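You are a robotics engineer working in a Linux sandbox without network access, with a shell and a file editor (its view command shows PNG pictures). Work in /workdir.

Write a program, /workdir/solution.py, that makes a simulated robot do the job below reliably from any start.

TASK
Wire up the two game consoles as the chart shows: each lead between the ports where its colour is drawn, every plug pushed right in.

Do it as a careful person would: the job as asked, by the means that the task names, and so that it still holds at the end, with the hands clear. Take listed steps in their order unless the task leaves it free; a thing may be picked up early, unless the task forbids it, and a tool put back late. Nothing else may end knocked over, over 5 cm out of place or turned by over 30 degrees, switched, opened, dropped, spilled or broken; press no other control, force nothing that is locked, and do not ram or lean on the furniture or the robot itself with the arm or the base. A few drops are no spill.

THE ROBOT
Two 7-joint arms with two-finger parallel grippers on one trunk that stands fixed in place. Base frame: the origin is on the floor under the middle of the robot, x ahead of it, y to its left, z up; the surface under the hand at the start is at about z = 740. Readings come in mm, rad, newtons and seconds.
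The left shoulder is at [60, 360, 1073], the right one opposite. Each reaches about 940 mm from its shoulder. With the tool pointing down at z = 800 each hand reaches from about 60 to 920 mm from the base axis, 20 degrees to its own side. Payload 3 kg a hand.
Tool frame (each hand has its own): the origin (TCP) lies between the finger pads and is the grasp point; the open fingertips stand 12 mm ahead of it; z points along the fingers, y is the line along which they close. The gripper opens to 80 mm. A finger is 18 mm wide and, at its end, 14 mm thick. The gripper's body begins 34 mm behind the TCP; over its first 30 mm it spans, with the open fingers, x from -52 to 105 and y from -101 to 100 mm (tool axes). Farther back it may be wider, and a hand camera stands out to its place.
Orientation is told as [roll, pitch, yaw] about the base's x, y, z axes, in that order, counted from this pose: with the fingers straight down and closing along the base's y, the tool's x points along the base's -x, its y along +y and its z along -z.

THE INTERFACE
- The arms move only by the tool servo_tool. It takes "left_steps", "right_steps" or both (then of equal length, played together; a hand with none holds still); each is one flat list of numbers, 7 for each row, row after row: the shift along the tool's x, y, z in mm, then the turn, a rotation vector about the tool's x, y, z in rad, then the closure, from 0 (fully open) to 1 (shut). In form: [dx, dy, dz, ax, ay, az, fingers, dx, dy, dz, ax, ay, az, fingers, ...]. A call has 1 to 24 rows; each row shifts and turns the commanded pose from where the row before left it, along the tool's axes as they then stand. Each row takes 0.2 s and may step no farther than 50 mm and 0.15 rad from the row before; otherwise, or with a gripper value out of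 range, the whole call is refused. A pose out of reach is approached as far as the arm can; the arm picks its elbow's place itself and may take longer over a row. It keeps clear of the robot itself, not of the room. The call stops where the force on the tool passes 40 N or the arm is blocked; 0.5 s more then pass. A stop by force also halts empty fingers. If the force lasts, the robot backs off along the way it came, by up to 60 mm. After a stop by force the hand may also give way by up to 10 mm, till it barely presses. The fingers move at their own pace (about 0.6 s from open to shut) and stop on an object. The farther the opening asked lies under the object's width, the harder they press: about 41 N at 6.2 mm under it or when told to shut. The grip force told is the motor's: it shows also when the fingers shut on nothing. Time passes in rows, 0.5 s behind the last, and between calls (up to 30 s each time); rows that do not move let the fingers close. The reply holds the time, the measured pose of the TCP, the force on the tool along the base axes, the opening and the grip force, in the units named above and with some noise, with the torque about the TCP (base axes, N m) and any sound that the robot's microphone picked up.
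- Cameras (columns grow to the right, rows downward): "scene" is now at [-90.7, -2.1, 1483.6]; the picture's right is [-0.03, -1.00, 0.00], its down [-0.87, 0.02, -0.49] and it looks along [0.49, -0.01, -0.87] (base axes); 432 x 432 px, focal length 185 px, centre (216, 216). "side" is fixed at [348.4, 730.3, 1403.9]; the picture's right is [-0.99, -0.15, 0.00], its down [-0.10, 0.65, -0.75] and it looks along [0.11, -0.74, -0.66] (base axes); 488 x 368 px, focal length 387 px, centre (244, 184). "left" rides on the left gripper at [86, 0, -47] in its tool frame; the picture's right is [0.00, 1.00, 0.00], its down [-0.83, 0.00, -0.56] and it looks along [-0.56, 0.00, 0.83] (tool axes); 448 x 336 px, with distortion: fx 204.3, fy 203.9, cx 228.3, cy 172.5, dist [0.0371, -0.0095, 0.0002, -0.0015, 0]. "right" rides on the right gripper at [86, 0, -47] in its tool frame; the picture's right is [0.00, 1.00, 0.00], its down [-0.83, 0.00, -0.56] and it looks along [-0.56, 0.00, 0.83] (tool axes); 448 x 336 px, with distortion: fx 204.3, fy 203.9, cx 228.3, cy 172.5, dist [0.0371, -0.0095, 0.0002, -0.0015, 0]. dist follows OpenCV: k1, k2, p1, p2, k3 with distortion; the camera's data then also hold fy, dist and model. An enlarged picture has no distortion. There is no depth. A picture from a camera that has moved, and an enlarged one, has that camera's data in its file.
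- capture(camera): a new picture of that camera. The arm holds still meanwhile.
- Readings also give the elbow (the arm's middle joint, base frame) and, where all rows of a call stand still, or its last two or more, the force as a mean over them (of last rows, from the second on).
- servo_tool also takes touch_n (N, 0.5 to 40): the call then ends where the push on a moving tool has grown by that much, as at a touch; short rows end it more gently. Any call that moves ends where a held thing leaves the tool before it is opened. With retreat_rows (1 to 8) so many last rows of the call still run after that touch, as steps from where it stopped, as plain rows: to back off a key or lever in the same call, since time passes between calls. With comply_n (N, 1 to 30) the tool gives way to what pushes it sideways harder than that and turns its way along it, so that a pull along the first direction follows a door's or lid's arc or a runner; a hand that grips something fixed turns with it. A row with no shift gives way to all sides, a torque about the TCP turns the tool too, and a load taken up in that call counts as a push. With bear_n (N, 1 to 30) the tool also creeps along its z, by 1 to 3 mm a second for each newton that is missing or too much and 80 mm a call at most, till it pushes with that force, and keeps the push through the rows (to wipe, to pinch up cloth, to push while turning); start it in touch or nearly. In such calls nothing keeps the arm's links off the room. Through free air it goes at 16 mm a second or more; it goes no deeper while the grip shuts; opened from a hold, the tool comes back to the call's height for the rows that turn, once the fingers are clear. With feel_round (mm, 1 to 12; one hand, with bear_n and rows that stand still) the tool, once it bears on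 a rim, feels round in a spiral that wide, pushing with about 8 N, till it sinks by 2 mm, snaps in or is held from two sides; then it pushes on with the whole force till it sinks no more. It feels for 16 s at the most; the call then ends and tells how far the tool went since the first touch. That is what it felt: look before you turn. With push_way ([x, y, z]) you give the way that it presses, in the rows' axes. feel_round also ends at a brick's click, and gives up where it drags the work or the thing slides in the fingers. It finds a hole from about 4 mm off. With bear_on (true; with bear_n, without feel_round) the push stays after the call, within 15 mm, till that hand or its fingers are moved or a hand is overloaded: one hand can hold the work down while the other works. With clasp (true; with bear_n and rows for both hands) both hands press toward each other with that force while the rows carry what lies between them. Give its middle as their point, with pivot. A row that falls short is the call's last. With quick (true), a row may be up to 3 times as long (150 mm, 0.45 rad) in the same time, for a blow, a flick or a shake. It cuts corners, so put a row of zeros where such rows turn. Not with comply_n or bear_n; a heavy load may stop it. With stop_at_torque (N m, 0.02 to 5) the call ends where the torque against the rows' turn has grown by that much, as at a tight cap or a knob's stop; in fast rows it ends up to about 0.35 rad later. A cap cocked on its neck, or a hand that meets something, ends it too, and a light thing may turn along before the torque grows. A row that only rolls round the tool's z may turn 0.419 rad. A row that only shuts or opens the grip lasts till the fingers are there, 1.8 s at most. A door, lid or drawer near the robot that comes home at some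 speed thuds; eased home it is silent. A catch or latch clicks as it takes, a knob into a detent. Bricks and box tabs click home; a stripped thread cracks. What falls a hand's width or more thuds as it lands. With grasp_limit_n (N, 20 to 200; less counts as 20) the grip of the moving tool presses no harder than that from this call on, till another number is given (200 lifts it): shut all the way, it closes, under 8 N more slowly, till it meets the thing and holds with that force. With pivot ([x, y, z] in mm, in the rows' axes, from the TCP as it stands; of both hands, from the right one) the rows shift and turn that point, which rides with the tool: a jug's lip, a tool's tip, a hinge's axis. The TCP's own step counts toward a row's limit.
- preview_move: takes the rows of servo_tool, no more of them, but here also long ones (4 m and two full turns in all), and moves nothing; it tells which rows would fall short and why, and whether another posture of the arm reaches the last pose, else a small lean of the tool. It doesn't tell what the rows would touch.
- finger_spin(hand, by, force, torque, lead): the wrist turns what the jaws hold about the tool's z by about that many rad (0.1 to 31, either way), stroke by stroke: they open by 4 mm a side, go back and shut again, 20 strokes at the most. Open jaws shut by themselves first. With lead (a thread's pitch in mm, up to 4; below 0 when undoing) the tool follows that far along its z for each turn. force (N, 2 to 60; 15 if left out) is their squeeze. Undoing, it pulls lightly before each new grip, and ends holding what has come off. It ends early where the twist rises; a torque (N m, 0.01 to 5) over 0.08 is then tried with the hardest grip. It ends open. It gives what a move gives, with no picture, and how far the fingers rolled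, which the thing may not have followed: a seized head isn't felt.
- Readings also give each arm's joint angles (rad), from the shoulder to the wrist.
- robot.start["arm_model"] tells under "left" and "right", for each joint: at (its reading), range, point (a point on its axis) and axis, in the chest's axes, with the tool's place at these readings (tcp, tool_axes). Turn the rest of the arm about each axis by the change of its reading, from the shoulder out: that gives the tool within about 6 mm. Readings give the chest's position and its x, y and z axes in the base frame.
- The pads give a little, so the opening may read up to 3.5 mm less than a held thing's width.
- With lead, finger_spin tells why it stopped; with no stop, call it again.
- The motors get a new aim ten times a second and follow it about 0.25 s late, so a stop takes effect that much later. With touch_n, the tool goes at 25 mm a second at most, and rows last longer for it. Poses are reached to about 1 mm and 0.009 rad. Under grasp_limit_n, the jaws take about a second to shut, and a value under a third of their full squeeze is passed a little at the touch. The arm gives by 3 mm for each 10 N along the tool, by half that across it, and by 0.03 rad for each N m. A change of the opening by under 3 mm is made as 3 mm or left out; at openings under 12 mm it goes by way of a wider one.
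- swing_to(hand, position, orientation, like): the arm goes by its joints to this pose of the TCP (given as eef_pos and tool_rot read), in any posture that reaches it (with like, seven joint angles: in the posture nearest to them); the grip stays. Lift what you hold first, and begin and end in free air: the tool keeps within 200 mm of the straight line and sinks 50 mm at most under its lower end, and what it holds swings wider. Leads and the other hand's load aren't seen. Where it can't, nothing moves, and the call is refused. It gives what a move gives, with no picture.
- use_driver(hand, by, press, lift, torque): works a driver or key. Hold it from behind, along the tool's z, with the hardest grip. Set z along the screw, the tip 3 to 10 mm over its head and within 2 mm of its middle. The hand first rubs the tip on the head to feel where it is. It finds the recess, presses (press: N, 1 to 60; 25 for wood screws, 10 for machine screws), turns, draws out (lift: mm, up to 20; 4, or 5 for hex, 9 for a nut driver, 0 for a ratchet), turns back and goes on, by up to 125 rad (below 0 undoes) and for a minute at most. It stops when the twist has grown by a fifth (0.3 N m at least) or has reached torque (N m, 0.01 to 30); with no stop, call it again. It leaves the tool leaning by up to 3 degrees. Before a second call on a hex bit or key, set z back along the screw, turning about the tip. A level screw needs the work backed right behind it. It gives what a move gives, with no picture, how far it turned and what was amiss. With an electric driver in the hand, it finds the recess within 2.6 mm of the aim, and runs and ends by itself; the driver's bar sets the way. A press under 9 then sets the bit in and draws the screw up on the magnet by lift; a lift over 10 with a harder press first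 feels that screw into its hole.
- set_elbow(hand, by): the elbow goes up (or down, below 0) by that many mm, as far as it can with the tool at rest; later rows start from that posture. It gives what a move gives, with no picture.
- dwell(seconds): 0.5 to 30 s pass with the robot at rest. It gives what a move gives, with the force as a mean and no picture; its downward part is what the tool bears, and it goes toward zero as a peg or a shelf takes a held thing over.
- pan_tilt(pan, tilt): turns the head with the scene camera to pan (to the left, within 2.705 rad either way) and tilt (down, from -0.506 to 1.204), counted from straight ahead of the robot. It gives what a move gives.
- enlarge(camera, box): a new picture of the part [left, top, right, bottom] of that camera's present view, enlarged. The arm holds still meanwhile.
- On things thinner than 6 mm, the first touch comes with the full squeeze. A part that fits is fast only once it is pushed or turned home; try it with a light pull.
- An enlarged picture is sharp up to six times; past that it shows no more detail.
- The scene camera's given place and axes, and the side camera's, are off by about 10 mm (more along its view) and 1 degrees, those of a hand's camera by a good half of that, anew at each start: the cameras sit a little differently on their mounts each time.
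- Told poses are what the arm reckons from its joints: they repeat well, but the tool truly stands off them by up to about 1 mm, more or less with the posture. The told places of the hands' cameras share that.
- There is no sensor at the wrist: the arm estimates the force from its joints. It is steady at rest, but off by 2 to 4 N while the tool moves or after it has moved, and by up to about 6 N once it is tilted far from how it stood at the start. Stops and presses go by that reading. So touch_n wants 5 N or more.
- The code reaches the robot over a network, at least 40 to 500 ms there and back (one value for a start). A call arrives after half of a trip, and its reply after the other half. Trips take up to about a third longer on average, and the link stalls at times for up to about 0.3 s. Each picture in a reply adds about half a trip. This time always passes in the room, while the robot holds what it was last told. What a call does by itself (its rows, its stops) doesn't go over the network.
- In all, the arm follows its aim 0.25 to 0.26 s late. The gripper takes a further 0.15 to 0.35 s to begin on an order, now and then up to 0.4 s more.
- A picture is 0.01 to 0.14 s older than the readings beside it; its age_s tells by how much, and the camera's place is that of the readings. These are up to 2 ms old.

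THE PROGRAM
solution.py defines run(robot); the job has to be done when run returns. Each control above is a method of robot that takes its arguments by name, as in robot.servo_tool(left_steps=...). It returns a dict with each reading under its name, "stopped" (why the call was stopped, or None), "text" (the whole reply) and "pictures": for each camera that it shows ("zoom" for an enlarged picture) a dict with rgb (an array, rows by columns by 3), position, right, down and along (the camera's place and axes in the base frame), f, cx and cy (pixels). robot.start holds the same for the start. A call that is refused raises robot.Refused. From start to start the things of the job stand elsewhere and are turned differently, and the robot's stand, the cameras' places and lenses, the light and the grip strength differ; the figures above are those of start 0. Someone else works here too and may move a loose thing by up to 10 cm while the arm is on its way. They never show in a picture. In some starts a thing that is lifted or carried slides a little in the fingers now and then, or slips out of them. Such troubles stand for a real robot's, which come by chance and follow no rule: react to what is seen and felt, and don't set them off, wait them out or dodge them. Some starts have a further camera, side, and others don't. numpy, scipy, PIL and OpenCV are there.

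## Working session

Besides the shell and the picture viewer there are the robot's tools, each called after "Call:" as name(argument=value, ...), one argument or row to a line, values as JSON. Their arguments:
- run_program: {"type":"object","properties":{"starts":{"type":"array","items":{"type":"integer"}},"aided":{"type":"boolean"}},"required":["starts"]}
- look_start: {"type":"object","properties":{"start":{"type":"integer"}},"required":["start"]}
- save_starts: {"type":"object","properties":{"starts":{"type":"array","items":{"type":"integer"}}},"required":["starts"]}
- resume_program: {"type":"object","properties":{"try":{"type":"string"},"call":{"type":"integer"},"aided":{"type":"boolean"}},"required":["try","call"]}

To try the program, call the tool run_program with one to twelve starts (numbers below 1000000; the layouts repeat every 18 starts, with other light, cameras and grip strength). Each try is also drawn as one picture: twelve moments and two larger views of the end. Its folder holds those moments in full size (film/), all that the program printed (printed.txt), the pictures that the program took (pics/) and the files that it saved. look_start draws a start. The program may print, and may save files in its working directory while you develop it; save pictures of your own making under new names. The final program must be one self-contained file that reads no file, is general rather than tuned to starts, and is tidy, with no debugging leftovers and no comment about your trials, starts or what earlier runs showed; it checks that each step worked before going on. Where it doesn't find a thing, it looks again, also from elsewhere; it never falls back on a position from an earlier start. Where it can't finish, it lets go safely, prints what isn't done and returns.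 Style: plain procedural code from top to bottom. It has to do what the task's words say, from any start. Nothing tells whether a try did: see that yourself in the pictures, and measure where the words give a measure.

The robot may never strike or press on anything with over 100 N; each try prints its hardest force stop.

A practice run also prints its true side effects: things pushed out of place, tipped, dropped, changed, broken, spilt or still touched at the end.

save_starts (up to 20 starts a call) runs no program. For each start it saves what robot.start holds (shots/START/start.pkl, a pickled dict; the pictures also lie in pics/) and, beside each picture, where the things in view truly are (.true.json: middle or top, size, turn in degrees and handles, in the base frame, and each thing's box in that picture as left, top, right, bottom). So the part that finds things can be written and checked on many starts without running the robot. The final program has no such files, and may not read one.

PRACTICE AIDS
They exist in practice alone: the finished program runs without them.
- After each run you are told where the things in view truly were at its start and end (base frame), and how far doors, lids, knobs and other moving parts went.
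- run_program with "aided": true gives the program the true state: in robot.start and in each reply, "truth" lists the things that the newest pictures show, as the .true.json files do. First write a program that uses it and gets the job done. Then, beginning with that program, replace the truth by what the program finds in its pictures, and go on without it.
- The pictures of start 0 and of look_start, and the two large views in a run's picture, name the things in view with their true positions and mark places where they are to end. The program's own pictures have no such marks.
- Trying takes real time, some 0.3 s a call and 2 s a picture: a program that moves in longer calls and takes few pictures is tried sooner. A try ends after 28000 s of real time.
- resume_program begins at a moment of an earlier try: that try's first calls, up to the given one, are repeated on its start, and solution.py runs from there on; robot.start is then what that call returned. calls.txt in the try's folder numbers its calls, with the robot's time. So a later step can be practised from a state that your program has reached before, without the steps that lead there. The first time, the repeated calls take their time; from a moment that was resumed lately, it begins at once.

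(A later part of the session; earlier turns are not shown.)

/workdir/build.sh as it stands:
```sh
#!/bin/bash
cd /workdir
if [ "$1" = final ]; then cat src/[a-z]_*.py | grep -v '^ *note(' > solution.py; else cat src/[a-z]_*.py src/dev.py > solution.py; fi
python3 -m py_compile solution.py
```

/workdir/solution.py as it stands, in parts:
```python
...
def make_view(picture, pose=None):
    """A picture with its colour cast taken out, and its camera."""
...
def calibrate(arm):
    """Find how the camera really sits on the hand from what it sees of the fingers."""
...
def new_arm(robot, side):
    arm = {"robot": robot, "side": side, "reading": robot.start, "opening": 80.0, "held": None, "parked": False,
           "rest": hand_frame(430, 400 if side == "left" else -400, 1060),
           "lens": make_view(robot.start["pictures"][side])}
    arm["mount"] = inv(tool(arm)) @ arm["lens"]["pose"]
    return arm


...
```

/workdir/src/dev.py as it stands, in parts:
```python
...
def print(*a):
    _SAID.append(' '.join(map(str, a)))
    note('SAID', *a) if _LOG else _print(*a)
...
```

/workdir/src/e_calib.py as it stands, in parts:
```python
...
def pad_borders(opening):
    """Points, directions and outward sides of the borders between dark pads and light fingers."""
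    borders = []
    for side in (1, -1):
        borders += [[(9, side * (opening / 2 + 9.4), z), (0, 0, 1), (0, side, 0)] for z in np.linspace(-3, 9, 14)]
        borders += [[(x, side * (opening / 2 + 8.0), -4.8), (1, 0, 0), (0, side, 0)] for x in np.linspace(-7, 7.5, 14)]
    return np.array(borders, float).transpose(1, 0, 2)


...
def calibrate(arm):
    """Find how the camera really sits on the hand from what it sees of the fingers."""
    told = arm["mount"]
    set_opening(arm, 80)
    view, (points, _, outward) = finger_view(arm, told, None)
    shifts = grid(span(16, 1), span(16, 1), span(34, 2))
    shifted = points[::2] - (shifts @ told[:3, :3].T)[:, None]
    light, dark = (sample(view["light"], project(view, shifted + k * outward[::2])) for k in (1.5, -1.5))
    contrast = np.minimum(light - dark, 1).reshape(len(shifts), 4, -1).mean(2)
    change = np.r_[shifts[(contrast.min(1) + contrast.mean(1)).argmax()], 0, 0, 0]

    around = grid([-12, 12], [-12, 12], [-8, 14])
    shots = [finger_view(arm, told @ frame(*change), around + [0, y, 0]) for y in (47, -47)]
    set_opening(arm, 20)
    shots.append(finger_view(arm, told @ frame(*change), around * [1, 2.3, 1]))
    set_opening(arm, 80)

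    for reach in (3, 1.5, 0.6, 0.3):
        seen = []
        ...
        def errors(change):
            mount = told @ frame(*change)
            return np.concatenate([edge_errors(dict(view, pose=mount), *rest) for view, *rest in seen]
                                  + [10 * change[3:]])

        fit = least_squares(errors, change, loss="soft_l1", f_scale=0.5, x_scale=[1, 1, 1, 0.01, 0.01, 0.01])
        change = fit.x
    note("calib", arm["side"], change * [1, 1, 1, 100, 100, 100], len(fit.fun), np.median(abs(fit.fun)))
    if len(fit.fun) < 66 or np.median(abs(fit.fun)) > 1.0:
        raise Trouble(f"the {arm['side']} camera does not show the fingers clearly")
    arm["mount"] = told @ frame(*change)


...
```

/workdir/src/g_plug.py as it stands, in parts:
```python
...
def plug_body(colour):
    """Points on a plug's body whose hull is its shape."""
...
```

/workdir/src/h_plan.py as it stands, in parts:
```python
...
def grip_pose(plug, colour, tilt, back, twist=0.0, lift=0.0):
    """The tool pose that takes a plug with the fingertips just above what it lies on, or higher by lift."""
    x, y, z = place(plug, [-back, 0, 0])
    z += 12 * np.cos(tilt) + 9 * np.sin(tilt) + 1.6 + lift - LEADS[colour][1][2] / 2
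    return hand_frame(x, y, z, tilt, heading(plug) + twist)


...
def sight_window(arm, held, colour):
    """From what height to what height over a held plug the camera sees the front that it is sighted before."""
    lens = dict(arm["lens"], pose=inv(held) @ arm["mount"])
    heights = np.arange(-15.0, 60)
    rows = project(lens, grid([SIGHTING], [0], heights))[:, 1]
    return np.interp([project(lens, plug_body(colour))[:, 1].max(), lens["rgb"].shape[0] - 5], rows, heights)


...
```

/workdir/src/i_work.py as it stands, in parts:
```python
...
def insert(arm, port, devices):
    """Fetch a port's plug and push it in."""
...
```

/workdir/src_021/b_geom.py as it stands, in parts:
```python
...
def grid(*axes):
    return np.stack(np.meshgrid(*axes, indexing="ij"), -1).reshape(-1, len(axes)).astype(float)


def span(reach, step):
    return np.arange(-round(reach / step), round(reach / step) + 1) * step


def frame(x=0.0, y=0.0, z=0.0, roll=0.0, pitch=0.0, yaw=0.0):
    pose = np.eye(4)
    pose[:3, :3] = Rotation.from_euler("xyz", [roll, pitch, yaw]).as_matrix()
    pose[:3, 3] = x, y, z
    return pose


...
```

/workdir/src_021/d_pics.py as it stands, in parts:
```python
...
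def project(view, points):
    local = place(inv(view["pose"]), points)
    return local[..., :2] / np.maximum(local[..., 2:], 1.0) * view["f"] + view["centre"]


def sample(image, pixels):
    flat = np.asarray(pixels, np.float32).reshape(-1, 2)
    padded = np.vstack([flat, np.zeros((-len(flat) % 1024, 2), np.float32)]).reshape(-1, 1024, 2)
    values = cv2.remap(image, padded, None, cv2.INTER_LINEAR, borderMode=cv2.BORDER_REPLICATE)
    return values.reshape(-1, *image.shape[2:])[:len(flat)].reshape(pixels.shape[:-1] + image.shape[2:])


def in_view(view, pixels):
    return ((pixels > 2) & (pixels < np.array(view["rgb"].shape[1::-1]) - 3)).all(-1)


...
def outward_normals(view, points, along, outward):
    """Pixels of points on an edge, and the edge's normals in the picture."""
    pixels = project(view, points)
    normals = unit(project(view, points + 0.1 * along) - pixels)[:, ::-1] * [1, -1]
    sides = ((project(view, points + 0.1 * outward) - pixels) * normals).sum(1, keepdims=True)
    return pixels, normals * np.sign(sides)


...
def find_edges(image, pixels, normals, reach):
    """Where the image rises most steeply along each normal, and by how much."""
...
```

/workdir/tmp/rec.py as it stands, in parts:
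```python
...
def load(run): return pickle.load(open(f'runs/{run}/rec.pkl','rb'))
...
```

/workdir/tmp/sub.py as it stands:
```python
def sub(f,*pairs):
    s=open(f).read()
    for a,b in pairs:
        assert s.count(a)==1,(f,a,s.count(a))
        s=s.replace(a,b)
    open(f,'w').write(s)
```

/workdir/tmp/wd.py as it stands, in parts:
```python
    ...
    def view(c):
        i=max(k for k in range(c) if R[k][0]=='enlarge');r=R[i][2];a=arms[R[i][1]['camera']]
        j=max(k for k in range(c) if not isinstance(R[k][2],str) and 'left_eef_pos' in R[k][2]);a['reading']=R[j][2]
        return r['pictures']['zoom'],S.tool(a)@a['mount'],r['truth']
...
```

```bash
cd /workdir && cat > tmp/cal.py <<'E'
import sys,glob,json,os,re,pickle
sys.path[:0]=['/workdir','/workdir/tmp']
import numpy as np
from PIL import Image
import solution as S
def pic(f):
    d=json.load(open(f[:-4]+'.json')); d['rgb']=np.array(Image.open(f).convert('RGB')); return d
def sets():
    """(name, told mount, [full, +y, -y, narrow])"""
    out=[]
    for run in sorted(glob.glob('runs/0[12]*')):
        n=os.path.basename(run)
        if n[:3] not in('015','017','021','025','027'): continue
        z=sorted(glob.glob(run+'/pics/*_zoom.png'))
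        if n=='027_start204':
            for k in range(3): out.append((n+f' left{k}',z[4*k:4*k+4]))
        elif len(z)>=8:
            out+= [(n+' left',z[:4]),(n+' right',z[4:8])]
    return out
TOLD=np.eye(4); TOLD[:3]=np.transpose([[0,1,0],[-0.8257,0,-0.5641],[-0.5641,0,0.8257],[86,0,-47]])
class Rb:
    def __init__(s,fs): s.fs=list(fs); s.w=80.0
    def enlarge(s,**k): return {'pictures':{'zoom':pic(s.fs.pop(0))}}
    def servo_tool(s,**k):
        w=80*(1-k['left_steps'][6]); return {'stopped':None,'left_gripper_width':w}
def run(fs):
    r=Rb(fs); full=pic(fs[0])
    arm={'robot':r,'side':'left','opening':80.0,'mount':TOLD.copy(),'lens':S.make_view(full),'reading':None}
    try: S.calibrate(arm); ok=True
    except S.Trouble: ok=False
    d=np.linalg.inv(TOLD)@arm['mount']
    return ok,arm['mount'],np.r_[d[:3,3],100*S.Rotation.from_matrix(d[:3,:3]).as_euler('xyz')]
if __name__=='__main__':
    np.set_printoptions(precision=2,suppress=True,linewidth=150)
    R={}
    for n,fs in sets():
        ok,m,c=run(fs); R[n]=(ok,m,c,fs); print(n,ok,c)
    pickle.dump(R,open(sys.argv[1],'wb'))
E
python - <<'E'
import pickle,sys
sys.path[:0]=['/workdir','/workdir/tmp']
import rec, solution as S, numpy as np
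st,R=rec.load('025_start110')[:2]
for i,(n,kw,r) in enumerate(R[:20]):
    print(i+1,n,r.get('left_gripper_width'),r.get('right_gripper_width'))
class Rb: start=st
print(S.new_arm(Rb,'left')['mount'].round(4))
E
time python tmp/cal.py tmp/cal_old.pkl | awk '{print}' | grep -E "False|204|025_start110|027"
```

```text
1 servo_tool 80.0 80.0
2 servo_tool 80.0 80.0
3 servo_tool 80.0 80.0
4 enlarge None None
5 enlarge None None
6 enlarge None None
7 servo_tool 20.4 80.0
8 enlarge None None
9 servo_tool 80.0 80.0
10 servo_tool 80.0 80.0
11 servo_tool 80.0 80.0
12 servo_tool 80.0 80.0
13 enlarge None None
14 enlarge None None
15 enlarge None None
16 servo_tool 80.0 20.2
17 enlarge None None
18 servo_tool 80.0 79.6
19 servo_tool 80.0 79.6
20 servo_tool 80.0 79.6
[[ 4.000e-04 -8.275e-01 -5.615e-01  8.650e+01]
 [ 1.000e+00  0.000e+00  7.000e-04  7.000e-01]
 [-6.000e-04 -5.615e-01  8.275e-01 -4.750e+01]
 [ 0.000e+00  0.000e+00  0.000e+00  1.000e+00]]
025_start110 left True [ 0.18 -4.23 15.27  0.21  0.66  0.52]
025_start110 right True [-4.67 -2.22 -4.05  1.04  0.67  0.25]
027_start198 left True [ 1.05  4.76 -2.19  0.37 -0.86  0.29]
027_start198 right True [-2.98  2.48  8.39  0.5   0.9   0.03]
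027_start199 left True [-7.03 -4.98  4.97 -0.33 -0.3  -1.06]
027_start199 right True [-4.09 -1.67  5.22  0.12 -0.87  0.8 ]
027_start200 left True [-1.18 -0.84  6.87  1.38  0.2  -0.64]
027_start200 right True [ 0.05  0.93 -2.3  -0.6  -1.07 -0.14]
027_start201 left True [ 1.08 -0.33 -8.3  -0.51  0.15 -0.03]
027_start201 right True [ 1.27  0.14 -8.51  0.91 -1.07 -0.71]
027_start203 left True [ 3.46 -4.63  4.29  0.01  0.82  0.73]
027_start203 right True [  0.88  -8.58 -13.16  -0.59   0.15  -0.8 ]
027_start204 left0 False [0. 0. 0. 0. 0. 0.]
027_start204 left1 False [0. 0. 0. 0. 0. 0.]
027_start204 left2 False [0. 0. 0. 0. 0. 0.]
027_start206 left True [-3.05  5.07  6.57  0.03  0.48 -0.83]
027_start206 right True [-0.54 -2.85 -9.69  0.66 -0.33  0.23]
027_start207 left True [-3.21 -0.47  6.58 -0.52 -0.04  0.38]
027_start207 right True [-0.93 -5.92 -2.48  0.32  0.24  0.93]
027_start208 left True [-2.19  1.99  2.66  1.23  0.36 -0.82]
027_start208 right True [-0.95 -3.25 -0.87  0.39 -0.67  1.09]
027_start211 left True [ 2.3   2.22 13.36  1.28 -1.38 -0.42]
027_start211 right True [-0.67  0.13 -0.64 -0.72 -1.05  0.23]
027_start212 left True [-0.02 -2.75 -7.08 -0.46 -0.09  0.06]
027_start212 right True [ 5.06 -1.17  7.77  0.59 -1.38 -0.93]
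027_start215 left True [-2.29  5.84 -1.92 -0.49  0.89 -0.24]
027_start215 right True [ 5.65 -5.14 -4.02  0.92 -0.06  0.47]
real	0m35.483s
user	0m33.198s
sys	0m2.268s
```

```bash
cd /workdir && cat > tmp/tip.py <<'E'
import sys,pickle
sys.path[:0]=['/workdir','/workdir/tmp']
import numpy as np, solution as S, cal
np.set_printoptions(precision=2,suppress=True,linewidth=170)
R=pickle.load(open('tmp/cal_old.pkl','rb'))
ys=np.arange(1,14,1.0); rows=[];cs=[]
for n,(ok,m,c,fs) in R.items():
    if not ok: continue
    for k,sides,op in((1,[1],80),(2,[-1],80),(3,[1,-1],20.2)):
        v=S.make_view(cal.pic(fs[k]),m)
        for side in sides:
            P=np.array([(9,side*(op/2+y),12) for y in ys]);A=P*0+[0,1,0];O=P*0+[0,0,1]
            px,nr=S.outward_normals(v,P,A,O)
            e,rise=S.find_edges(v['rgb'].mean(2),px,nr,1.2*v['f']/100)
            per=((S.project(v,P+[0,0,1])-px)*nr).sum(1)
            dz=((e-px)*nr).sum(1)/per
            rows.append(np.where(rise>15,dz,np.nan));cs.append(np.r_[c,k])
rows=np.array(rows);cs=np.array(cs)
for k in(1,2,3):
    r=rows[cs[:,6]==k]
    print(k,'med',np.nanmedian(r,0)); print('  mad',1.48*np.nanmedian(abs(r-np.nanmedian(r,0)),0)); print('  n',np.isfinite(r).mean(0))
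m=np.nanmedian(rows[:,3:8],1)
for lo,hi in((-30,-8),(-8,0),(0,8),(8,30)):
    s=(cs[:,2]>lo)&(cs[:,2]<=hi); print(lo,hi,s.sum(),np.nanmedian(m[s]))
print(np.sort([c[2] for ok,m,c,fs in R.values() if ok]).round(0), np.std([c for ok,m,c,fs in R.values() if ok],0))
E
python tmp/tip.py
```

```text
1 med [-1.22 -1.2  -1.18 -1.17 -1.14 -1.13 -1.11 -1.09 -1.06 -1.23 -1.11 -1.19 -1.24]
  mad [0.14 0.15 0.16 0.15 0.15 0.14 0.14 0.15 0.13 0.31 0.28 0.25 0.21]
  n [0.86 0.88 0.87 0.9  0.92 0.92 0.9  0.9  0.72 0.51 0.41 0.44 0.39]
2 med [-1.22 -1.22 -1.19 -1.15 -1.14 -1.13 -1.12 -1.09 -1.08 -1.08 -0.99 -1.03 -1.  ]
  mad [0.17 0.19 0.17 0.17 0.15 0.13 0.13 0.12 0.12 0.34 0.19 0.36 0.42]
  n [0.82 0.86 0.92 0.93 0.94 0.92 0.92 0.94 0.81 0.61 0.57 0.58 0.45]
3 med [-1.23 -1.23 -1.24 -1.22 -1.21 -1.17 -1.15 -1.14 -1.18 -1.11 -1.09 -1.09 -1.11]
  mad [0.18 0.16 0.17 0.17 0.16 0.15 0.15 0.14 0.13 0.11 0.12 0.15 0.19]
  n [0.84 0.86 0.87 0.89 0.89 0.87 0.88 0.91 0.87 0.5  0.53 0.58 0.62]
-30 -8 68 -1.2748779199625708
-8 0 156 -1.1781746670136837
0 8 160 -1.1349246640806845
8 30 88 -1.063769019487063
[-13. -13. -13. -13. -13. -11. -11. -11. -10. -10. -10. -10. -10.  -9.  -9.  -8.  -8.  -8.  -8.  -7.  -7.  -7.  -6.  -6.  -6.  -5.  -5.  -5.  -5.  -5.  -5.  -5.  -4.
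  -4.  -4.  -3.  -3.  -3.  -3.  -2.  -2.  -2.  -2.  -2.  -2.  -2.  -2.  -1.  -1.  -1.  -1.  -1.  -1.  -1.  -0.  -0.   0.   1.   1.   1.   1.   1.   1.   1.   1.   2.
   2.   2.   2.   2.   2.   2.   3.   3.   3.   3.   3.   3.   4.   4.   4.   4.   5.   5.   5.   5.   6.   7.   7.   7.   7.   7.   8.   8.   8.   8.   8.   8.   8.
   9.   9.   9.   9.   9.  11.  11.  11.  12.  12.  12.  13.  13.  13.  15.  15.  15.  16.  16.] [3.17 3.34 7.44 0.61 0.63 0.58]/workdir/tmp/tip.py:22: RuntimeWarning: All-NaN slice encountered
  m=np.nanmedian(rows[:,3:8],1)
```

```bash
cd /workdir && cat tmp/sub.py && python - <<'E'
import sys; sys.path.insert(0,'tmp')
from sub import sub
sub('src/e_calib.py',
('''    """Points, directions and outward sides of the borders between dark pads and light fingers."""
    borders = []
    for side in (1, -1):
        borders += [[(9, side * (opening / 2 + 9.4), z), (0, 0, 1), (0, side, 0)] for z in np.linspace(-3, 9, 14)]
        borders += [[(x, side * (opening / 2 + 8.0), -4.8), (1, 0, 0), (0, side, 0)] for x in np.linspace(-7, 7.5, 14)]
''','''    """Points, directions and outward sides of the dark pads' borders: at their sides, their rears and their tips."""
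    borders = []
    for side in (1, -1):
        borders += [[(9, side * (opening / 2 + 9.4), z), (0, 0, 1), (0, side, 0)] for z in np.linspace(-3, 9, 14)]
        borders += [[(x, side * (opening / 2 + 8.0), -4.8), (1, 0, 0), (0, side, 0)] for x in np.linspace(-7, 7.5, 14)]
        borders += [[(7.5, side * (opening / 2 + y), 12), (0, 1, 0), (0, 0, 1)] for y in np.linspace(1.5, 8, 14)]
'''),
('''    shifts = grid(span(16, 1), span(16, 1), span(34, 2))
    shifted = points[::2] - (shifts @ told[:3, :3].T)[:, None]
    light, dark = (sample(view["light"], project(view, shifted + k * outward[::2])) for k in (1.5, -1.5))
    contrast = np.minimum(light - dark, 1).reshape(len(shifts), 4, -1).mean(2)
    change = np.r_[shifts[(contrast.min(1) + contrast.mean(1)).argmax()], 0, 0, 0]
''','''    shifts = grid(span(16, 1), span(16, 1), span(36, 2))
    shifted = points[::2] - (shifts @ told[:3, :3].T)[:, None]
    outer, inner = (project(view, shifted + k * outward[::2]) for k in (1.5, -1.5))
    contrast = np.minimum(sample(view["light"], outer) - sample(view["light"], inner), 1) * in_view(view, inner)
    contrast = contrast.reshape(len(shifts), 2, 3, -1).mean(3)
    change = np.r_[shifts[(contrast[..., 0].min(1) + 1.5 * contrast.mean((1, 2))).argmax()], 0, 0, 0]
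'''))
E
./build.sh final; python tmp/cal.py tmp/cal_new.pkl | grep -E "False|204"; python - <<'E'
import pickle,numpy as np
np.set_printoptions(precision=2,suppress=True,linewidth=170)
A=pickle.load(open('tmp/cal_old.pkl','rb'));B=pickle.load(open('tmp/cal_new.pkl','rb'))
D=[]
for n in A:
    if A[n][0] and B[n][0]:
        d=B[n][2]-A[n][2];D.append(d)
        if abs(d).max()>0.6: print(n,A[n][2],d)
print(np.mean(D,0),np.std(D,0))
E
```

```text
def sub(f,*pairs):
    s=open(f).read()
    for a,b in pairs:
        assert s.count(a)==1,(f,a,s.count(a))
        s=s.replace(a,b)
    open(f,'w').write(s)
027_start204 left0 True [ 0.99 -5.14 19.69  1.04  0.29 -0.2 ]
027_start204 left1 True [ 1.04 -5.13 19.52  1.13  0.22 -0.22]
027_start204 left2 True [ 0.94 -5.21 19.55  0.97  0.42 -0.1 ]
[-0.   -0.05 -0.01 -0.    0.   -0.01] [0.14 0.1  0.04 0.09 0.08 0.14]
```

```bash
cd /workdir && cat > tmp/win.py <<'E'
import sys; sys.path[:0]=['/workdir','/workdir/tmp']
import numpy as np, solution as S, cal
np.set_printoptions(precision=1,suppress=True,linewidth=170)
lens=S.make_view(cal.pic('runs/027_start204/pics/000_left.png'))
print(lens['rgb'].shape,lens['centre'],lens['f'])
for c in([0,0,0,0,0,0],[-0.6,-4.05,15.9,0,0.006,0.005],[1,-5.15,19.6,0.0105,0.003,-0.002],[0,-8,24,0.01,0,0],[0,8,-22,0,0,0],[0,8,22,0,0,0]):
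    arm={'lens':lens,'mount':cal.TOLD@S.frame(*c)}
    print(c)
    for colour in('yellow','red'):
        o=[]
        for g in S.GRIPS:
            held=np.linalg.inv(S.grip_pose(np.eye(4),colour,*g))
            lo,hi=S.sight_window(arm,held,colour)
            row=S.project(dict(lens,pose=np.linalg.inv(held)@arm['mount']),S.plug_body(colour))[:,1].max()
            o.append(f'{g}: {lo:.0f}..{hi:.0f} r{row:.0f}')
        print('  ',colour,' | '.join(o))
E
python tmp/win.py; cat runs/027_start204/pics/000_left.json; echo; cat start0/pics/000_left.json; echo; for r in 199 201 203; do cat runs/027_start$r/pics/000_left.json; echo; done
```

```text
(336, 448, 3) [227.8 172. ] 204.3
[0, 0, 0, 0, 0, 0]
   yellow (0.1, 18.5): -5..17 r286 | (0.2, 19.5): -3..23 r281 | (0.3, 21.0): -0..28 r276 | (0.4, 23.0): 2..33 r272 | (0.5, 27.0): 5..40 r267 | (0.5, 30.0): 5..40 r267
   red (0.1, 18.5): -5..17 r287 | (0.2, 19.5): -2..23 r282 | (0.3, 21.0): 0..28 r277 | (0.4, 23.0): 3..33 r272 | (0.5, 27.0): 5..40 r267 | (0.5, 30.0): 5..40 r267
[-0.6, -4.05, 15.9, 0, 0.006, 0.005]
   yellow (0.1, 18.5): -2..4 r317 | (0.2, 19.5): 1..9 r311 | (0.3, 21.0): 3..15 r304 | (0.4, 23.0): 5..20 r298 | (0.5, 27.0): 10..27 r296 | (0.5, 30.0): 10..27 r295
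   red (0.1, 18.5): -1..4 r318 | (0.2, 19.5): 1..9 r311 | (0.3, 21.0): 3..15 r305 | (0.4, 23.0): 5..20 r298 | (0.5, 27.0): 10..27 r296 | (0.5, 30.0): 10..27 r296
[1, -5.15, 19.6, 0.0105, 0.003, -0.002]
   yellow (0.1, 18.5): -1..-0 r330 | (0.2, 19.5): 1..5 r323 | (0.3, 21.0): 4..10 r316 | (0.4, 23.0): 7..16 r310 | (0.5, 27.0): 12..22 r309 | (0.5, 30.0): 12..23 r308
   red (0.1, 18.5): -0..-0 r331 | (0.2, 19.5): 2..5 r323 | (0.3, 21.0): 4..10 r316 | (0.4, 23.0): 7..16 r310 | (0.5, 27.0): 12..22 r310 | (0.5, 30.0): 12..23 r308
[0, -8, 24, 0.01, 0, 0]
   yellow (0.1, 18.5): 1..-5 r346 | (0.2, 19.5): 3..0 r338 | (0.3, 21.0): 5..5 r331 | (0.4, 23.0): 10..11 r329 | (0.5, 27.0): 15..17 r327 | (0.5, 30.0): 15..18 r325
   red (0.1, 18.5): 1..-5 r347 | (0.2, 19.5): 3..0 r339 | (0.3, 21.0): 5..5 r331 | (0.4, 23.0): 10..11 r329 | (0.5, 27.0): 16..17 r328 | (0.5, 30.0): 15..18 r326
[0, 8, -22, 0, 0, 0]
   yellow (0.1, 18.5): -10..38 r252 | (0.2, 19.5): -7..42 r249 | (0.3, 21.0): -4..48 r245 | (0.4, 23.0): -1..53 r242 | (0.5, 27.0): 1..59 r239 | (0.5, 30.0): 1..59 r240
   red (0.1, 18.5): -9..38 r253 | (0.2, 19.5): -6..42 r250 | (0.3, 21.0): -4..48 r246 | (0.4, 23.0): -1..53 r243 | (0.5, 27.0): 2..59 r239 | (0.5, 30.0): 2..59 r240
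[0, 8, 22, 0, 0, 0]
   yellow (0.1, 18.5): -4..10 r297 | (0.2, 19.5): -2..15 r290 | (0.3, 21.0): 1..21 r284 | (0.4, 23.0): 3..26 r278 | (0.5, 27.0): 5..33 r272 | (0.5, 30.0): 5..33 r272
   red (0.1, 18.5): -3..10 r298 | (0.2, 19.5): -1..15 r291 | (0.3, 21.0): 1..21 r285 | (0.4, 23.0): 3..26 r278 | (0.5, 27.0): 5..33 r272 | (0.5, 30.0): 5..33 r272
{"position": [497.7, 199.8, 1066.7], "right": [0.0001, 1.0, 0.0003], "down": [0.8257, -0.0002, 0.5641], "along": [0.5641, 0.0001, -0.8257], "f": 204.3, "cx": 228.3, "cy": 172.5, "fy": 203.9, "dist": [0.0371, -0.0095, 0.0002, -0.0015, 0], "model": "radial", "age_s": 0.096}
{"position": [556.0, 228.3, 1086.2], "right": [-0.0016, 1.0, 0.0013], "down": [0.8268, 0.0006, 0.5625], "along": [0.5625, 0.002, -0.8268], "f": 204.3, "cx": 228.3, "cy": 172.5, "fy": 203.9, "dist": [0.0371, -0.0095, 0.0002, -0.0015, 0], "model": "radial", "age_s": 0.049}
{"position": [406.8, 189.6, 1141.2], "right": [0.0041, 1.0, 0.003], "down": [0.8247, -0.005, 0.5656], "along": [0.5656, 0.0001, -0.8247], "f": 204.3, "cx": 228.3, "cy": 172.5, "fy": 203.9, "dist": [0.0371, -0.0095, 0.0002, -0.0015, 0], "model": "radial", "age_s": 0.033}
{"position": [412.4, 289.9, 1097.8], "right": [-0.0019, 1.0, 0.0001], "down": [0.8272, 0.0015, 0.5618], "along": [0.5618, 0.001, -0.8272], "f": 204.3, "cx": 228.3, "cy": 172.5, "fy": 203.9, "dist": [0.0371, -0.0095, 0.0002, -0.0015, 0], "model": "radial", "age_s": 0.021}
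{"position": [455.0, 299.9, 1094.3], "right": [0.0019, 1.0, -0.0011], "down": [0.8257, -0.0009, 0.5641], "along": [0.5641, -0.0021, -0.8257], "f": 204.3, "cx": 228.3, "cy": 172.5, "fy": 203.9, "dist": [0.0371, -0.0095, 0.0002, -0.0015, 0], "model": "radial", "age_s": 0.043}
```

```bash
cd /workdir && sed -i 's/len(fit.fun) < 66/len(fit.fun) < 75/' src/e_calib.py && ./build.sh
```

```text
(no output)
```

Call:
run_program(
  starts=[204,212,206],
  aided=false,
)

```text
start 204: the program ran to its end; ended at 607 s after 375 calls; force stops 0; side effects: none; picture: runs/028_start204/film.png
truly, at the start (base frame, mm): yellow lead middle [448.0, 150.0, 740.0]; yellow plug middle [550.0, 367.0, 746.0], turned -80.0 degrees; yellow plug middle [620.0, -17.0, 746.0], turned -80.0 degrees; green lead middle [555.0, 236.0, 743.0]; green plug middle [638.0, 287.0, 745.0], turned -89.0 degrees; green plug middle [640.0, 187.0, 745.0], turned -89.0 degrees; blue lead middle [525.0, 64.0, 743.0]; blue plug middle [596.0, 128.0, 746.0], turned -77.0 degrees; blue plug middle [616.0, 38.0, 746.0], turned -77.0 degrees; red lead middle [503.0, -226.0, 742.0]; red plug middle [653.0, -55.0, 746.0], turned -93.0 degrees; red plug middle [633.0, -414.0, 746.0], turned -93.0 degrees; white lead middle [544.0, -202.0, 743.0]; white plug middle [610.0, -125.0, 746.0], turned -73.0 degrees; white plug middle [642.0, -231.0, 746.0], turned -73.0 degrees; small monitor middle [825.0, -268.0, 841.0], turned -90.0 degrees
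truly, at the end (base frame, mm): yellow lead middle [567.0, 181.0, 750.0]; yellow plug middle [710.0, 380.0, 774.0], turned -90.0 degrees; yellow plug middle [710.0, -10.0, 774.0], turned -90.0 degrees; green lead middle [626.0, 260.0, 762.0]; green plug middle [709.0, 310.0, 774.0], turned -90.0 degrees; green plug middle [709.0, 210.0, 774.0], turned -90.0 degrees; blue lead middle [626.0, 93.0, 762.0]; blue plug middle [709.0, 140.0, 774.0], turned -90.0 degrees; blue plug middle [709.0, 47.0, 773.0], turned -90.0 degrees; red lead middle [569.0, -243.0, 751.0]; red plug middle [712.0, -70.0, 774.0], turned -90.0 degrees; red plug middle [711.0, -430.0, 774.0], turned -90.0 degrees; white lead middle [625.0, -182.0, 763.0]; white plug middle [710.0, -127.0, 774.0], turned -90.0 degrees; white plug middle [708.0, -238.0, 774.0], turned -90.0 degrees; speaker middle [790.0, -430.0, 826.0], turned -90.0 degrees
0 remarks; ['All ten plugs are home.']

start 212: the program ran to its end; ended at 529 s after 404 calls; force stops 0; side effects: none; picture: runs/028_start212/film.png
truly, at the start (base frame, mm): yellow lead middle [478.0, 183.0, 742.0]; yellow plug middle [632.0, 369.0, 746.0], turned -93.0 degrees; yellow plug middle [608.0, -20.0, 746.0], turned -93.0 degrees; green lead middle [460.0, 263.0, 745.0]; green plug middle [549.0, 294.0, 745.0], turned -103.0 degrees; green plug middle [537.0, 199.0, 745.0], turned -101.0 degrees; blue lead middle [501.0, 70.0, 743.0]; blue plug middle [578.0, 127.0, 746.0], turned -82.0 degrees; blue plug middle [590.0, 35.0, 746.0], turned -82.0 degrees; red lead middle [529.0, -223.0, 743.0]; red plug middle [675.0, -51.0, 746.0], turned -89.0 degrees; red plug middle [667.0, -410.0, 746.0], turned -93.0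 degrees; white lead middle [529.0, -141.0, 744.0]; white plug middle [630.0, -125.0, 746.0], turned -115.0 degrees; white plug middle [583.0, -226.0, 746.0], turned -115.0 degrees; small monitor middle [825.0, -268.0, 841.0], turned -90.0 degrees
truly, at the end (base frame, mm): yellow lead middle [560.0, 185.0, 750.0]; yellow plug middle [700.0, 385.0, 774.0], turned -84.0 degrees; yellow plug middle [709.0, -9.0, 774.0], turned -91.0 degrees; green lead middle [614.0, 267.0, 762.0]; green plug middle [707.0, 316.0, 774.0], turned -85.0 degrees; green plug middle [687.0, 212.0, 774.0], turned -91.0 degrees; blue lead middle [616.0, 90.0, 763.0]; blue plug middle [687.0, 142.0, 774.0], turned -91.0 degrees; blue plug middle [710.0, 47.0, 773.0], turned -90.0 degrees; red lead middle [593.0, -248.0, 751.0]; red plug middle [713.0, -69.0, 774.0], turned -90.0 degrees; red plug middle [712.0, -430.0, 774.0], turned -89.0 degrees; white lead middle [626.0, -182.0, 757.0]; white plug middle [709.0, -126.0, 773.0], turned -90.0 degrees; white plug middle [708.0, -237.0, 774.0], turned -90.0 degrees; speaker middle [791.0, -430.0, 826.0], turned -90.0 degrees
1 remarks; ['All ten plugs are home.']

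start 206: the program ran to its end; ended at 641 s after 420 calls; force stops 0; side effects: none; picture: runs/028_start206/film.png
truly, at the start (base frame, mm): yellow lead middle [454.0, 130.0, 742.0]; yellow plug middle [606.0, 315.0, 746.0], turned -94.0 degrees; yellow plug middle [580.0, -74.0, 746.0], turned -94.0 degrees; green lead middle [489.0, 175.0, 743.0]; green plug middle [570.0, 230.0, 745.0], turned -87.0 degrees; green plug middle [576.0, 130.0, 745.0], turned -87.0 degrees; blue lead middle [503.0, 57.0, 743.0]; blue plug middle [598.0, 64.0, 746.0], turned -115.0 degrees; blue plug middle [559.0, -20.0, 746.0], turned -115.0 degrees; red lead middle [393.0, -302.0, 727.0]; red plug middle [526.0, -120.0, 746.0], turned -87.0 degrees; red plug middle [537.0, -474.0, 746.0], turned -89.0 degrees; white lead middle [517.0, -239.0, 743.0]; white plug middle [601.0, -183.0, 746.0], turned -90.0 degrees; white plug middle [602.0, -294.0, 746.0], turned -90.0 degrees; small monitor middle [764.0, -320.0, 841.0], turned -91.0 degrees
truly, at the end (base frame, mm): yellow lead middle [516.0, 134.0, 750.0]; yellow plug middle [658.0, 330.0, 774.0], turned -90.0 degrees; yellow plug middle [660.0, -59.0, 774.0], turned -90.0 degrees; green lead middle [576.0, 211.0, 763.0]; green plug middle [660.0, 260.0, 774.0], turned -90.0 degrees; green plug middle [660.0, 160.0, 774.0], turned -90.0 degrees; blue lead middle [577.0, 44.0, 762.0]; blue plug middle [659.0, 90.0, 774.0], turned -91.0 degrees; blue plug middle [660.0, -2.0, 773.0], turned -90.0 degrees; red lead middle [522.0, -296.0, 751.0]; red plug middle [663.0, -119.0, 774.0], turned -90.0 degrees; red plug middle [662.0, -492.0, 774.0], turned -91.0 degrees; white lead middle [570.0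, -228.0, 761.0]; white plug middle [659.0, -176.0, 773.0], turned -90.0 degrees; white plug middle [649.0, -287.0, 774.0], turned -92.0 degrees; speaker middle [741.0, -492.0, 826.0], turned -90.0 degrees
1 remarks; ['All ten plugs are home.']
```

```bash
cd /workdir; for r in 212 206; do echo == $r; grep -E 'STOPPED|REFUSED|Traceback|SAID| off ' runs/028_start$r/log.txt; n=$(grep -n 'SAID At' runs/028_start$r/log.txt | head -1 | cut -d: -f1); sed -n "$((n-25)),$((n+45))p" runs/028_start$r/log.txt | cut -c1-210; done
```

```text
== 212
[311] SAID At the switch AUDIO: the red plug has slid in the fingers.
[313] STOPPED servo_tool stopped in row 14 (right hand): the force on the tool changed by as much as was asked; the commanded pose now lies on the row's line, as far along as the tool got
[404] SAID All ten plugs are home.
[279] held yellow [ 0.55 -0.08 -0.88] [-0.   -0.33 -0.19] 1.00 lack 0 roll 0.00 win -4.78 14.18
[279] port switch IN 2 [ 0.   -0.51 -0.44] [723.82 -10.01 772.86] 0.50 1.00
[284] lined [-10.42   0.19  -0.22] [ 0.1  0.4 -2.4] [ 0.15  0.96  0.44  1.47 -0.6   0.76  0.85]
[285]   push [-6.85  0.45  0.45] 4.70 [-4.7 -1.5  1.3] 0.00 -0.00
[286]   push [-6.45  0.49  0.45] 6.80 [-6.8 -1.1  2.2] 0.00 -0.00
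[287]   push [-6.25  0.43  0.35] 12.20 [-12.2  -4.    5.5] 0.00 -0.00
[288]   push [-5.26  0.51  0.23] 14.59 [-14.6  -4.5   7. ] 0.00 -0.00
[289]   push [-4.26  0.31  0.43] 14.69 [-14.7  -5.2   8.1] 0.00 -0.00
[290]   push [-2.06  0.41  0.23] 12.69 [-12.7  -5.    7.8] 0.00 -0.00
[291] heard: snap
[291]   push [-0.69  0.31  0.29] 13.39 [-13.4  -5.1   7.9] 0.00 -0.00
[292]   eased [-0.62  0.34  0.28] [-4.6 -2.7  5.6]
[296] front switch [727.98 -39.52] 0.00 0.31 0.89
[296] lettering switch [723.73 -39.78] 0.00 0.94
[296] in port switch IN 2 [-0.14  0.33  0.  ] 1.00
[296] ===== switch AUDIO red right 0
[298] front switch [723.97 -39.87] 0.05 0.29 0.82
[298] lettering switch [723.97 -39.62] 0.00 0.94
[300] loose red [693.84 -49.91] -0.13 0.97
[300] loose red [623.97 -43.96] 3.14 0.57
[300] loose red [710.97 -48.96] 0.00 0.56
[303] hover red [691.39 -51.65] -0.17 [-2.2  -2.04] 0.92 spot [657.98 -87.64]
[304] grip 0.20 0.40 23.00 [-17.29   0.    12.84] True
[307] closed 10.7 32.6 0.65 [ 0.  -0.9 -2.7]
[311] held red [ 6.23 -0.36 -1.95] [-0.01 -4.62 -0.19] 0.84 lack 0 roll 0.00 win -1.09 16.64
[311] SAID At the switch AUDIO: the red plug has slid in the fingers.
[311] TROUBLE the red plug has slid in the fingers
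[313] STOPPED servo_tool stopped in row 14 (right hand): the force on the tool changed by as much as was asked; the commanded pose now lies on the row's line, as far along as the tool got
[315] ===== switch AUDIO red right 1
[317] front switch [727.71 -39.63] 0.00 0.38 1.00
[317] lettering switch [723.71 -39.64] 0.00 0.94
[319] loose red [661.72 -79.43] -0.13 0.97
[319] loose red [678.85 -78.48] 0.00 0.55
[322] hover red [659.62 -79.81] -0.18 [-2.03 -0.65] 0.90 spot [ 590.92 -110.03]
[323] grip 0.20 0.40 23.00 [-17.29   0.    12.84] True
[326] closed 10.9 33.1 0.05 [ 1.3 -1.2 -2. ]
[330] held red [ 5.43 -0.35 -0.91] [-0.   -4.33 -0.24] 0.96 lack 0 roll 0.00 win -0.94 16.04
[330] port switch AUDIO [ 0.   -0.19 -0.25] [723.8  -69.83 773.05] 0.50 1.00
[335] lined [-14.05  -0.01   0.13] [ 0.1  0.3 -0.4] [ 0.11  0.83  0.35  1.7  -0.59  0.57  0.82]
[336]   push [-9.95 -0.42 -0.77] 0.40 [-0.4 -0.2 -0.7] 0.00 0.00
[337]   push [-7.95 -0.12  0.23] -0.10 [ 0.1 -0.8  1.4] 0.46 0.00
[338]   push [-7.07 -0.13 -0.32] 1.20 [-1.2 -1.4 -0.9] 0.46 0.00
[339]   push [-6.18 -0.23 -0.35] 3.70 [-3.7 -1.4 -2. ] 0.66 0.00
[340]   push [-5.18 -0.23 -0.35] 4.70 [-4.7 -1.5 -0.7] 0.86 0.00
[341]   push [-4.4  -0.16 -0.09] 4.70 [-4.7 -1.5 -0.2] 1.07 0.00
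[342]   push [-2.5  -0.27 -0.49] 4.50 [-4.5 -1.2 -2.2] 1.13 0.00
[343]   push [-1.7  -0.27 -0.49] 5.51 [-5.5 -3.2 -1.6] 1.42 0.00
[344]   push [-1.05 -0.57 -0.39] 10.31 [-10.3  -3.   -2.7] 1.72 0.00
[345]   push [-0.26 -0.51 -0.41] 12.41 [-12.4  -4.2  -1.4] 1.95 0.00
[346]   push [ 0.62 -0.41 -0.66] 14.61 [-14.6  -3.9  -0.4] 2.20 0.00
[347]   push [ 0.92 -0.41 -0.66] 17.31 [-17.3  -4.7  -0.5] 2.20 0.00
[348]   push [ 1.22 -0.21 -0.66] 20.41 [-20.4  -5.    0. ] 2.20 0.00
[349]   push [ 4.04  0.1  -1.11] 18.61 [-18.6  -5.   -1.1] 2.20 0.00
[350] heard: snap
[350]   push [ 5.66  0.19 -1.27] 19.31 [-19.3  -4.1  -0.3] 2.20 0.00
[351]   eased [ 5.67  0.11 -1.24] [-6.4 -1.1 -3.3]
[355] front switch [725.31 -39.64] 0.00 0.39 0.83
[355] lettering switch [725.31 -39.64] -0.00 0.92
[355] in port switch AUDIO [ 1.55 -0.07  0.  ] 1.00
[355] ===== speaker AUDIO red right 0
[357] front speaker [ 723.81 -430.  ] 0.01 0.50 1.00
[357] ports speaker AUDIO 0.00 0.00 0.30 0.07
[359] loose red [ 681.31 -412.29] 0.00 0.96
[359] loose red [ 567.81 -156.3 ] 2.09 0.62
[359] loose red [ 698.31 -411.29] 0.00 0.56
[362] hover red [ 677.88 -410.65] 0.04 [-3.43  1.64] 0.85 spot [ 661.93 -453.32]
[363] grip 0.48 0.77 23.00 [-18.69   0.    22.11] True
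[366] closed 10.3 33.2 -0.35 [ 0.1 -0.6 -0.8]
[370] held red [ 2.99 -0.18 -1.44] [-0.   -0.1  -0.48] 0.88 lack 0 roll 0.00 win 6.08 32.83
[370] port speaker AUDIO [ 0.    0.2  -0.76] [ 723.81 -429.79  772.54] 0.50 1.00
[375] lined [-12.88   0.4    0.21] [ 0.3 -0.7 -2.1] [-0.24  0.68  0.02  2.15 -0.51 -0.21  0.29]
== 206
[156] STOPPED servo_tool stopped in row 5 (right hand): the held thing left the tool; the commanded pose is now the measured one
[160] SAID At the switch IN 1: the plug in the switch IN 1 port is not home.
[420] SAID All ten plugs are home.
[127]   push [-3.51 -0.26 -0.11] 12.29 [-12.3   3.7   2.6] 0.43 0.00
[128]   push [-0.99 -0.41 -0.17] 9.00 [-9.   1.   2.9] 0.49 0.00
[129] heard: snap
[129]   push [-0.31 -0.26 -0.11] 9.00 [-9.   0.6  0.7] 0.60 0.00
[130]   eased [-0.29 -0.32 -0.17] [-3.2  0.9 -1.2]
[134] front cream console [674.44 124.73] -0.00 0.50 1.00
[134] lettering cream console [673.69 124.48] 0.00 0.98
[134] in port cream console VIDEO [0.23 0.33 0.  ] 0.91
[135] ===== switch IN 1 blue right 0
[137] front switch [673.51 -89.51] -0.00 0.50 1.00
[137] ports switch IN 1 0.50 0.00 0.30 0.06
[139] loose blue [574.76 -29.96] -0.65 0.97
[142] hover blue [573.48 -28.76] -0.67 [-1.75  0.17] 1.00 spot [632.58  -1.97]
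[143] grip 0.10 0.29 32.00 [-17.57   0.    10.24] True
[146] closed 20.2 30.8 0.86 [ 1.   0.5 -0.9]
[150] held blue [ 1.52 -0.09 -0.35] [-0.01 -3.3  -0.34] 1.00 lack 0 roll 0.00 win -6.22 21.04
[150] port switch IN 1 [ 0.   -0.9  -0.15] [673.58  -2.91 773.15] 0.50 1.00
[155] lined [-9.5   0.25 -0.18] [ 1.7  0.8 -0.7] [ 0.43  0.8   0.13  1.68 -0.22  0.62  0.7 ]
[156] STOPPED servo_tool stopped in row 5 (right hand): the held thing left the tool; the commanded pose is now the measured one
[156]   push [-7.1   0.16 -0.18] 0.80 [-0.8  1.5  0.6] 0.00 -0.00
[156]   eased [-7.1   0.16 -0.18] [-0.8  1.5  0.6]
[160] front switch [673.15 -89.01] -0.00 0.49 0.98
[160] lettering switch [673.15 -89.26] -0.00 0.99
[160] in port switch IN 1 [ 3.01 -0.01  0.  ] 0.18
[160] ports switch IN 1 -1.00 0.00 0.30 0.00
[160] SAID At the switch IN 1: the plug in the switch IN 1 port is not home.
[160] TROUBLE the plug in the switch IN 1 port is not home
[160] ===== switch IN 1 blue right 1
[162] front switch [673.59 -89.26] 0.00 0.50 1.00
[162] ports switch IN 1 0.00 0.00 0.30 0.07
[164] loose blue [664.86  -4.2 ] 0.00 0.95
[167] hover blue [662.63  -5.67] -0.06 [-2.23 -1.47] 1.00 spot [617.49  39.7 ]
[168] grip 0.39 0.63 32.00 [-17.23   0.    18.31] True
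[171] closed 20.1 31.2 -0.26 [1.7 1.1 1.3]
[175] held blue [ 0.3   0.1  -0.72] [ 0.01 -4.01  0.43] 1.00 lack 0 roll 0.00 win 2.04 35.70
[175] port switch IN 1 [ 0.   -0.43 -0.45] [673.52  -2.69 772.85] 0.50 1.00
[180] lined [-10.36  -0.24  -0.2 ] [ 0.5  0.5 -2.5] [ 0.65  0.75 -0.12  1.85 -0.46  0.27  1.01]
[181]   push [-7.15  0.36 -0.08] 4.50 [-4.5 -0.4  3.9] 0.00 0.00
[182]   push [-6.67  0.41 -0.02] 8.30 [-8.3 -0.7  4.6] 0.05 0.00
[183]   push [-5.57  0.34  0.18] 10.00 [-10.   -2.1   4.9] 0.06 0.00
[184]   push [-5.28  0.36  0.15] 12.40 [-12.4  -3.1   5.5] 0.06 0.00
[185]   push [-4.21  0.56  0.31] 13.80 [-13.8  -2.    5.6] 0.06 0.00
[186]   push [-3.41  0.56  0.31] 16.50 [-16.5  -2.7   6.1] 0.06 0.00
[187] heard: snap
[187]   push [0.32 0.6  0.36] 10.10 [-10.1  -1.6   3.6] 0.06 0.00
[188]   eased [0.34 0.55 0.4 ] [-5.9 -0.6  2.6]
[192] front switch [674.16 -89.25] -0.00 0.48 0.98
[192] lettering switch [674.16 -89.25] -0.00 0.98
[192] in port switch IN 1 [ 0.44 -0.1   0.  ] 0.98
[192] ===== switch OUT white right 0
[194] front switch [674.64 -89.25] -0.00 0.47 0.95
[194] lettering switch [674.64 -89.  ] -0.00 0.98
[196] loose white [ 618.64 -182.22] 0.00 0.96
[196] loose white [ 618.64 -293.22] 0.00 0.93
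[199] hover white [ 615.05 -182.88] 0.00 [-3.59 -0.66] 0.77 spot [ 641.29 -175.87]
[200] grip 0.39 0.63 32.00 [-17.23   0.    18.31] True
[203] closed 20.1 31.0 0.44 [ 1.2  0.5 -0.5]
[207] held white [ 1.17  0.05 -0.89] [ 0.   -1.13  0.2 ] 0.98 lack 0 roll 0.00 win 1.87 36.40
[207] port switch OUT [-0.   -0.23 -0.93] [ 674.29 -176.23  772.37] 0.50 1.00
[212] lined [-10.21  -0.33  -0.15] [ 2.8 -0.8 -1. ] [ 0.5   0.63 -0.23  2.17 -0.4  -0.02  0.74]
[213]   push [-7.22 -0.    0.03] 6.20 [-6.2  0.8 -0.8] 0.00 -0.00
[214]   push [-6.53  0.3   0.13] 9.21 [-9.2  1.6 -0.8] 0.00 -0.00
[215]   push [-5.75  0.2  -0.12] 12.11 [-12.1   2.    0.1] 0.00 -0.00
[216]   push [-4.57  0.11  0.23] 13.51 [-13.5   1.3   1. ] 0.07 -0.00
[217]   push [-3.87 -0.23  0.33] 14.50 [-14.5   0.9   2.7] 0.07 -0.00
[218] heard: snap
[218]   push [-0.96  0.09  0.16] 10.00 [-10.    0.3   2.5] 0.07 -0.00
[219]   eased [-0.94  0.11  0.1 ] [-5.3  0.8  1.3]
[223] front switch [674.83 -89.01] 0.00 0.45 0.96
[223] lettering switch [674.58 -88.76] 0.00 0.97
[223] in port switch OUT [0.38 0.23 0.  ] 0.73
```

View /workdir/runs/028_start204/film.png

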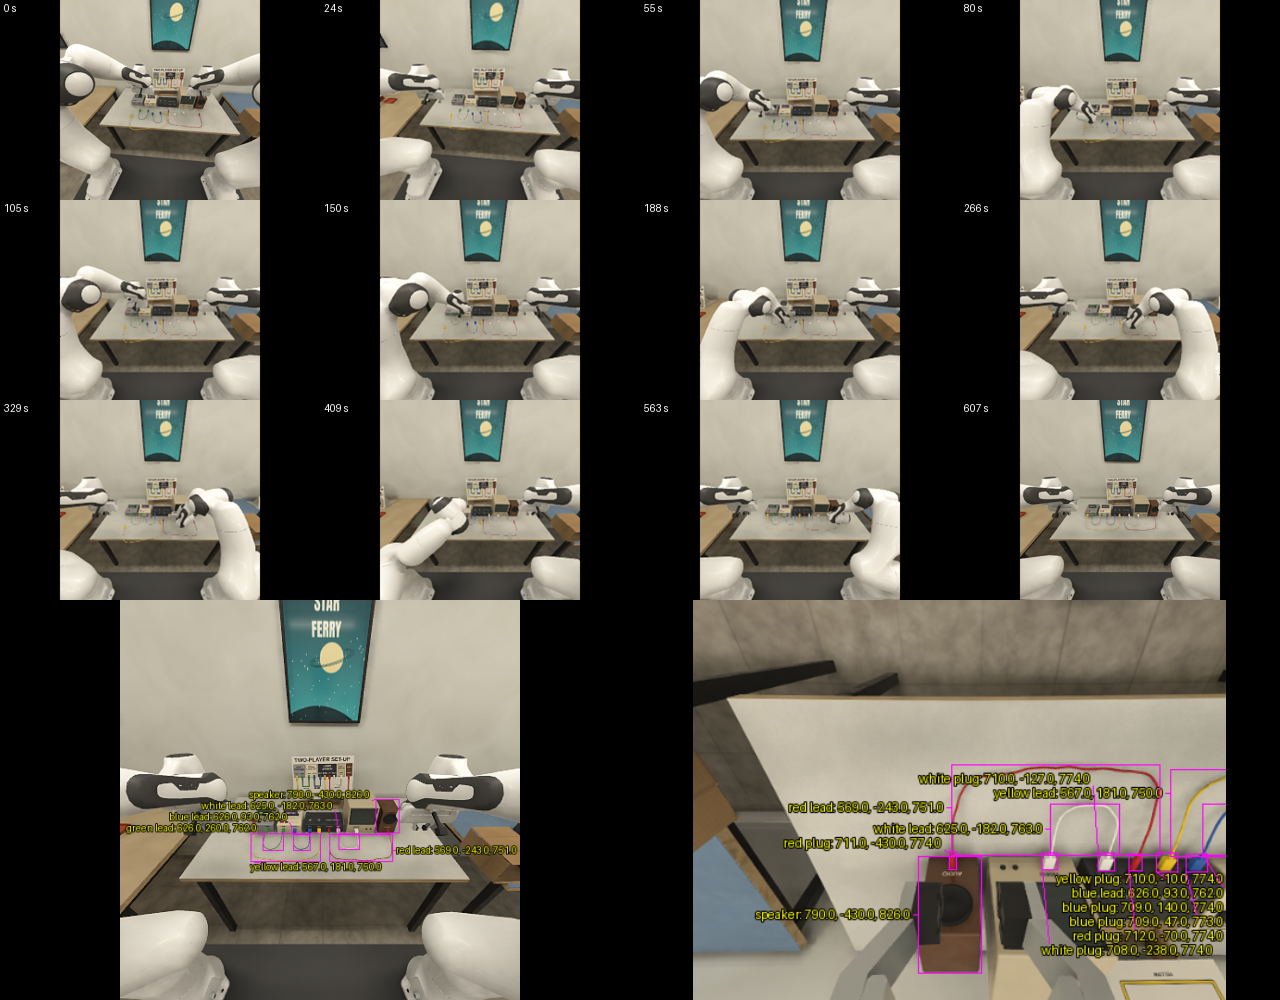

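```bash
cd /workdir && ./build.sh final && awk 'length>120' solution.py; grep -nE "note\(|truth|open\(|pickle" solution.py; diff solution.py tmp/solution_027.py; cp solution.py tmp/solution_029.py
```

```text
352c352
<     """Points, directions and outward sides of the dark pads' borders: at their sides, their rears and their tips."""
---
>     """Points, directions and outward sides of the borders between dark pads and light fingers."""
357d356
<         borders += [[(7.5, side * (opening / 2 + y), 12), (0, 1, 0), (0, 0, 1)] for y in np.linspace(1.5, 8, 14)]
371c370
<     shifts = grid(span(16, 1), span(16, 1), span(36, 2))
---
>     shifts = grid(span(16, 1), span(16, 1), span(34, 2))
373,376c372,374
<     outer, inner = (project(view, shifted + k * outward[::2]) for k in (1.5, -1.5))
<     contrast = np.minimum(sample(view["light"], outer) - sample(view["light"], inner), 1) * in_view(view, inner)
<     contrast = contrast.reshape(len(shifts), 2, 3, -1).mean(3)
<     change = np.r_[shifts[(contrast[..., 0].min(1) + 1.5 * contrast.mean((1, 2))).argmax()], 0, 0, 0]
---
>     light, dark = (sample(view["light"], project(view, shifted + k * outward[::2])) for k in (1.5, -1.5))
>     contrast = np.minimum(light - dark, 1).reshape(len(shifts), 4, -1).mean(2)
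>     change = np.r_[shifts[(contrast.min(1) + contrast.mean(1)).argmax()], 0, 0, 0]
400c398
<     if len(fit.fun) < 75 or np.median(abs(fit.fun)) > 1.0:
---
>     if len(fit.fun) < 66 or np.median(abs(fit.fun)) > 1.0:
```

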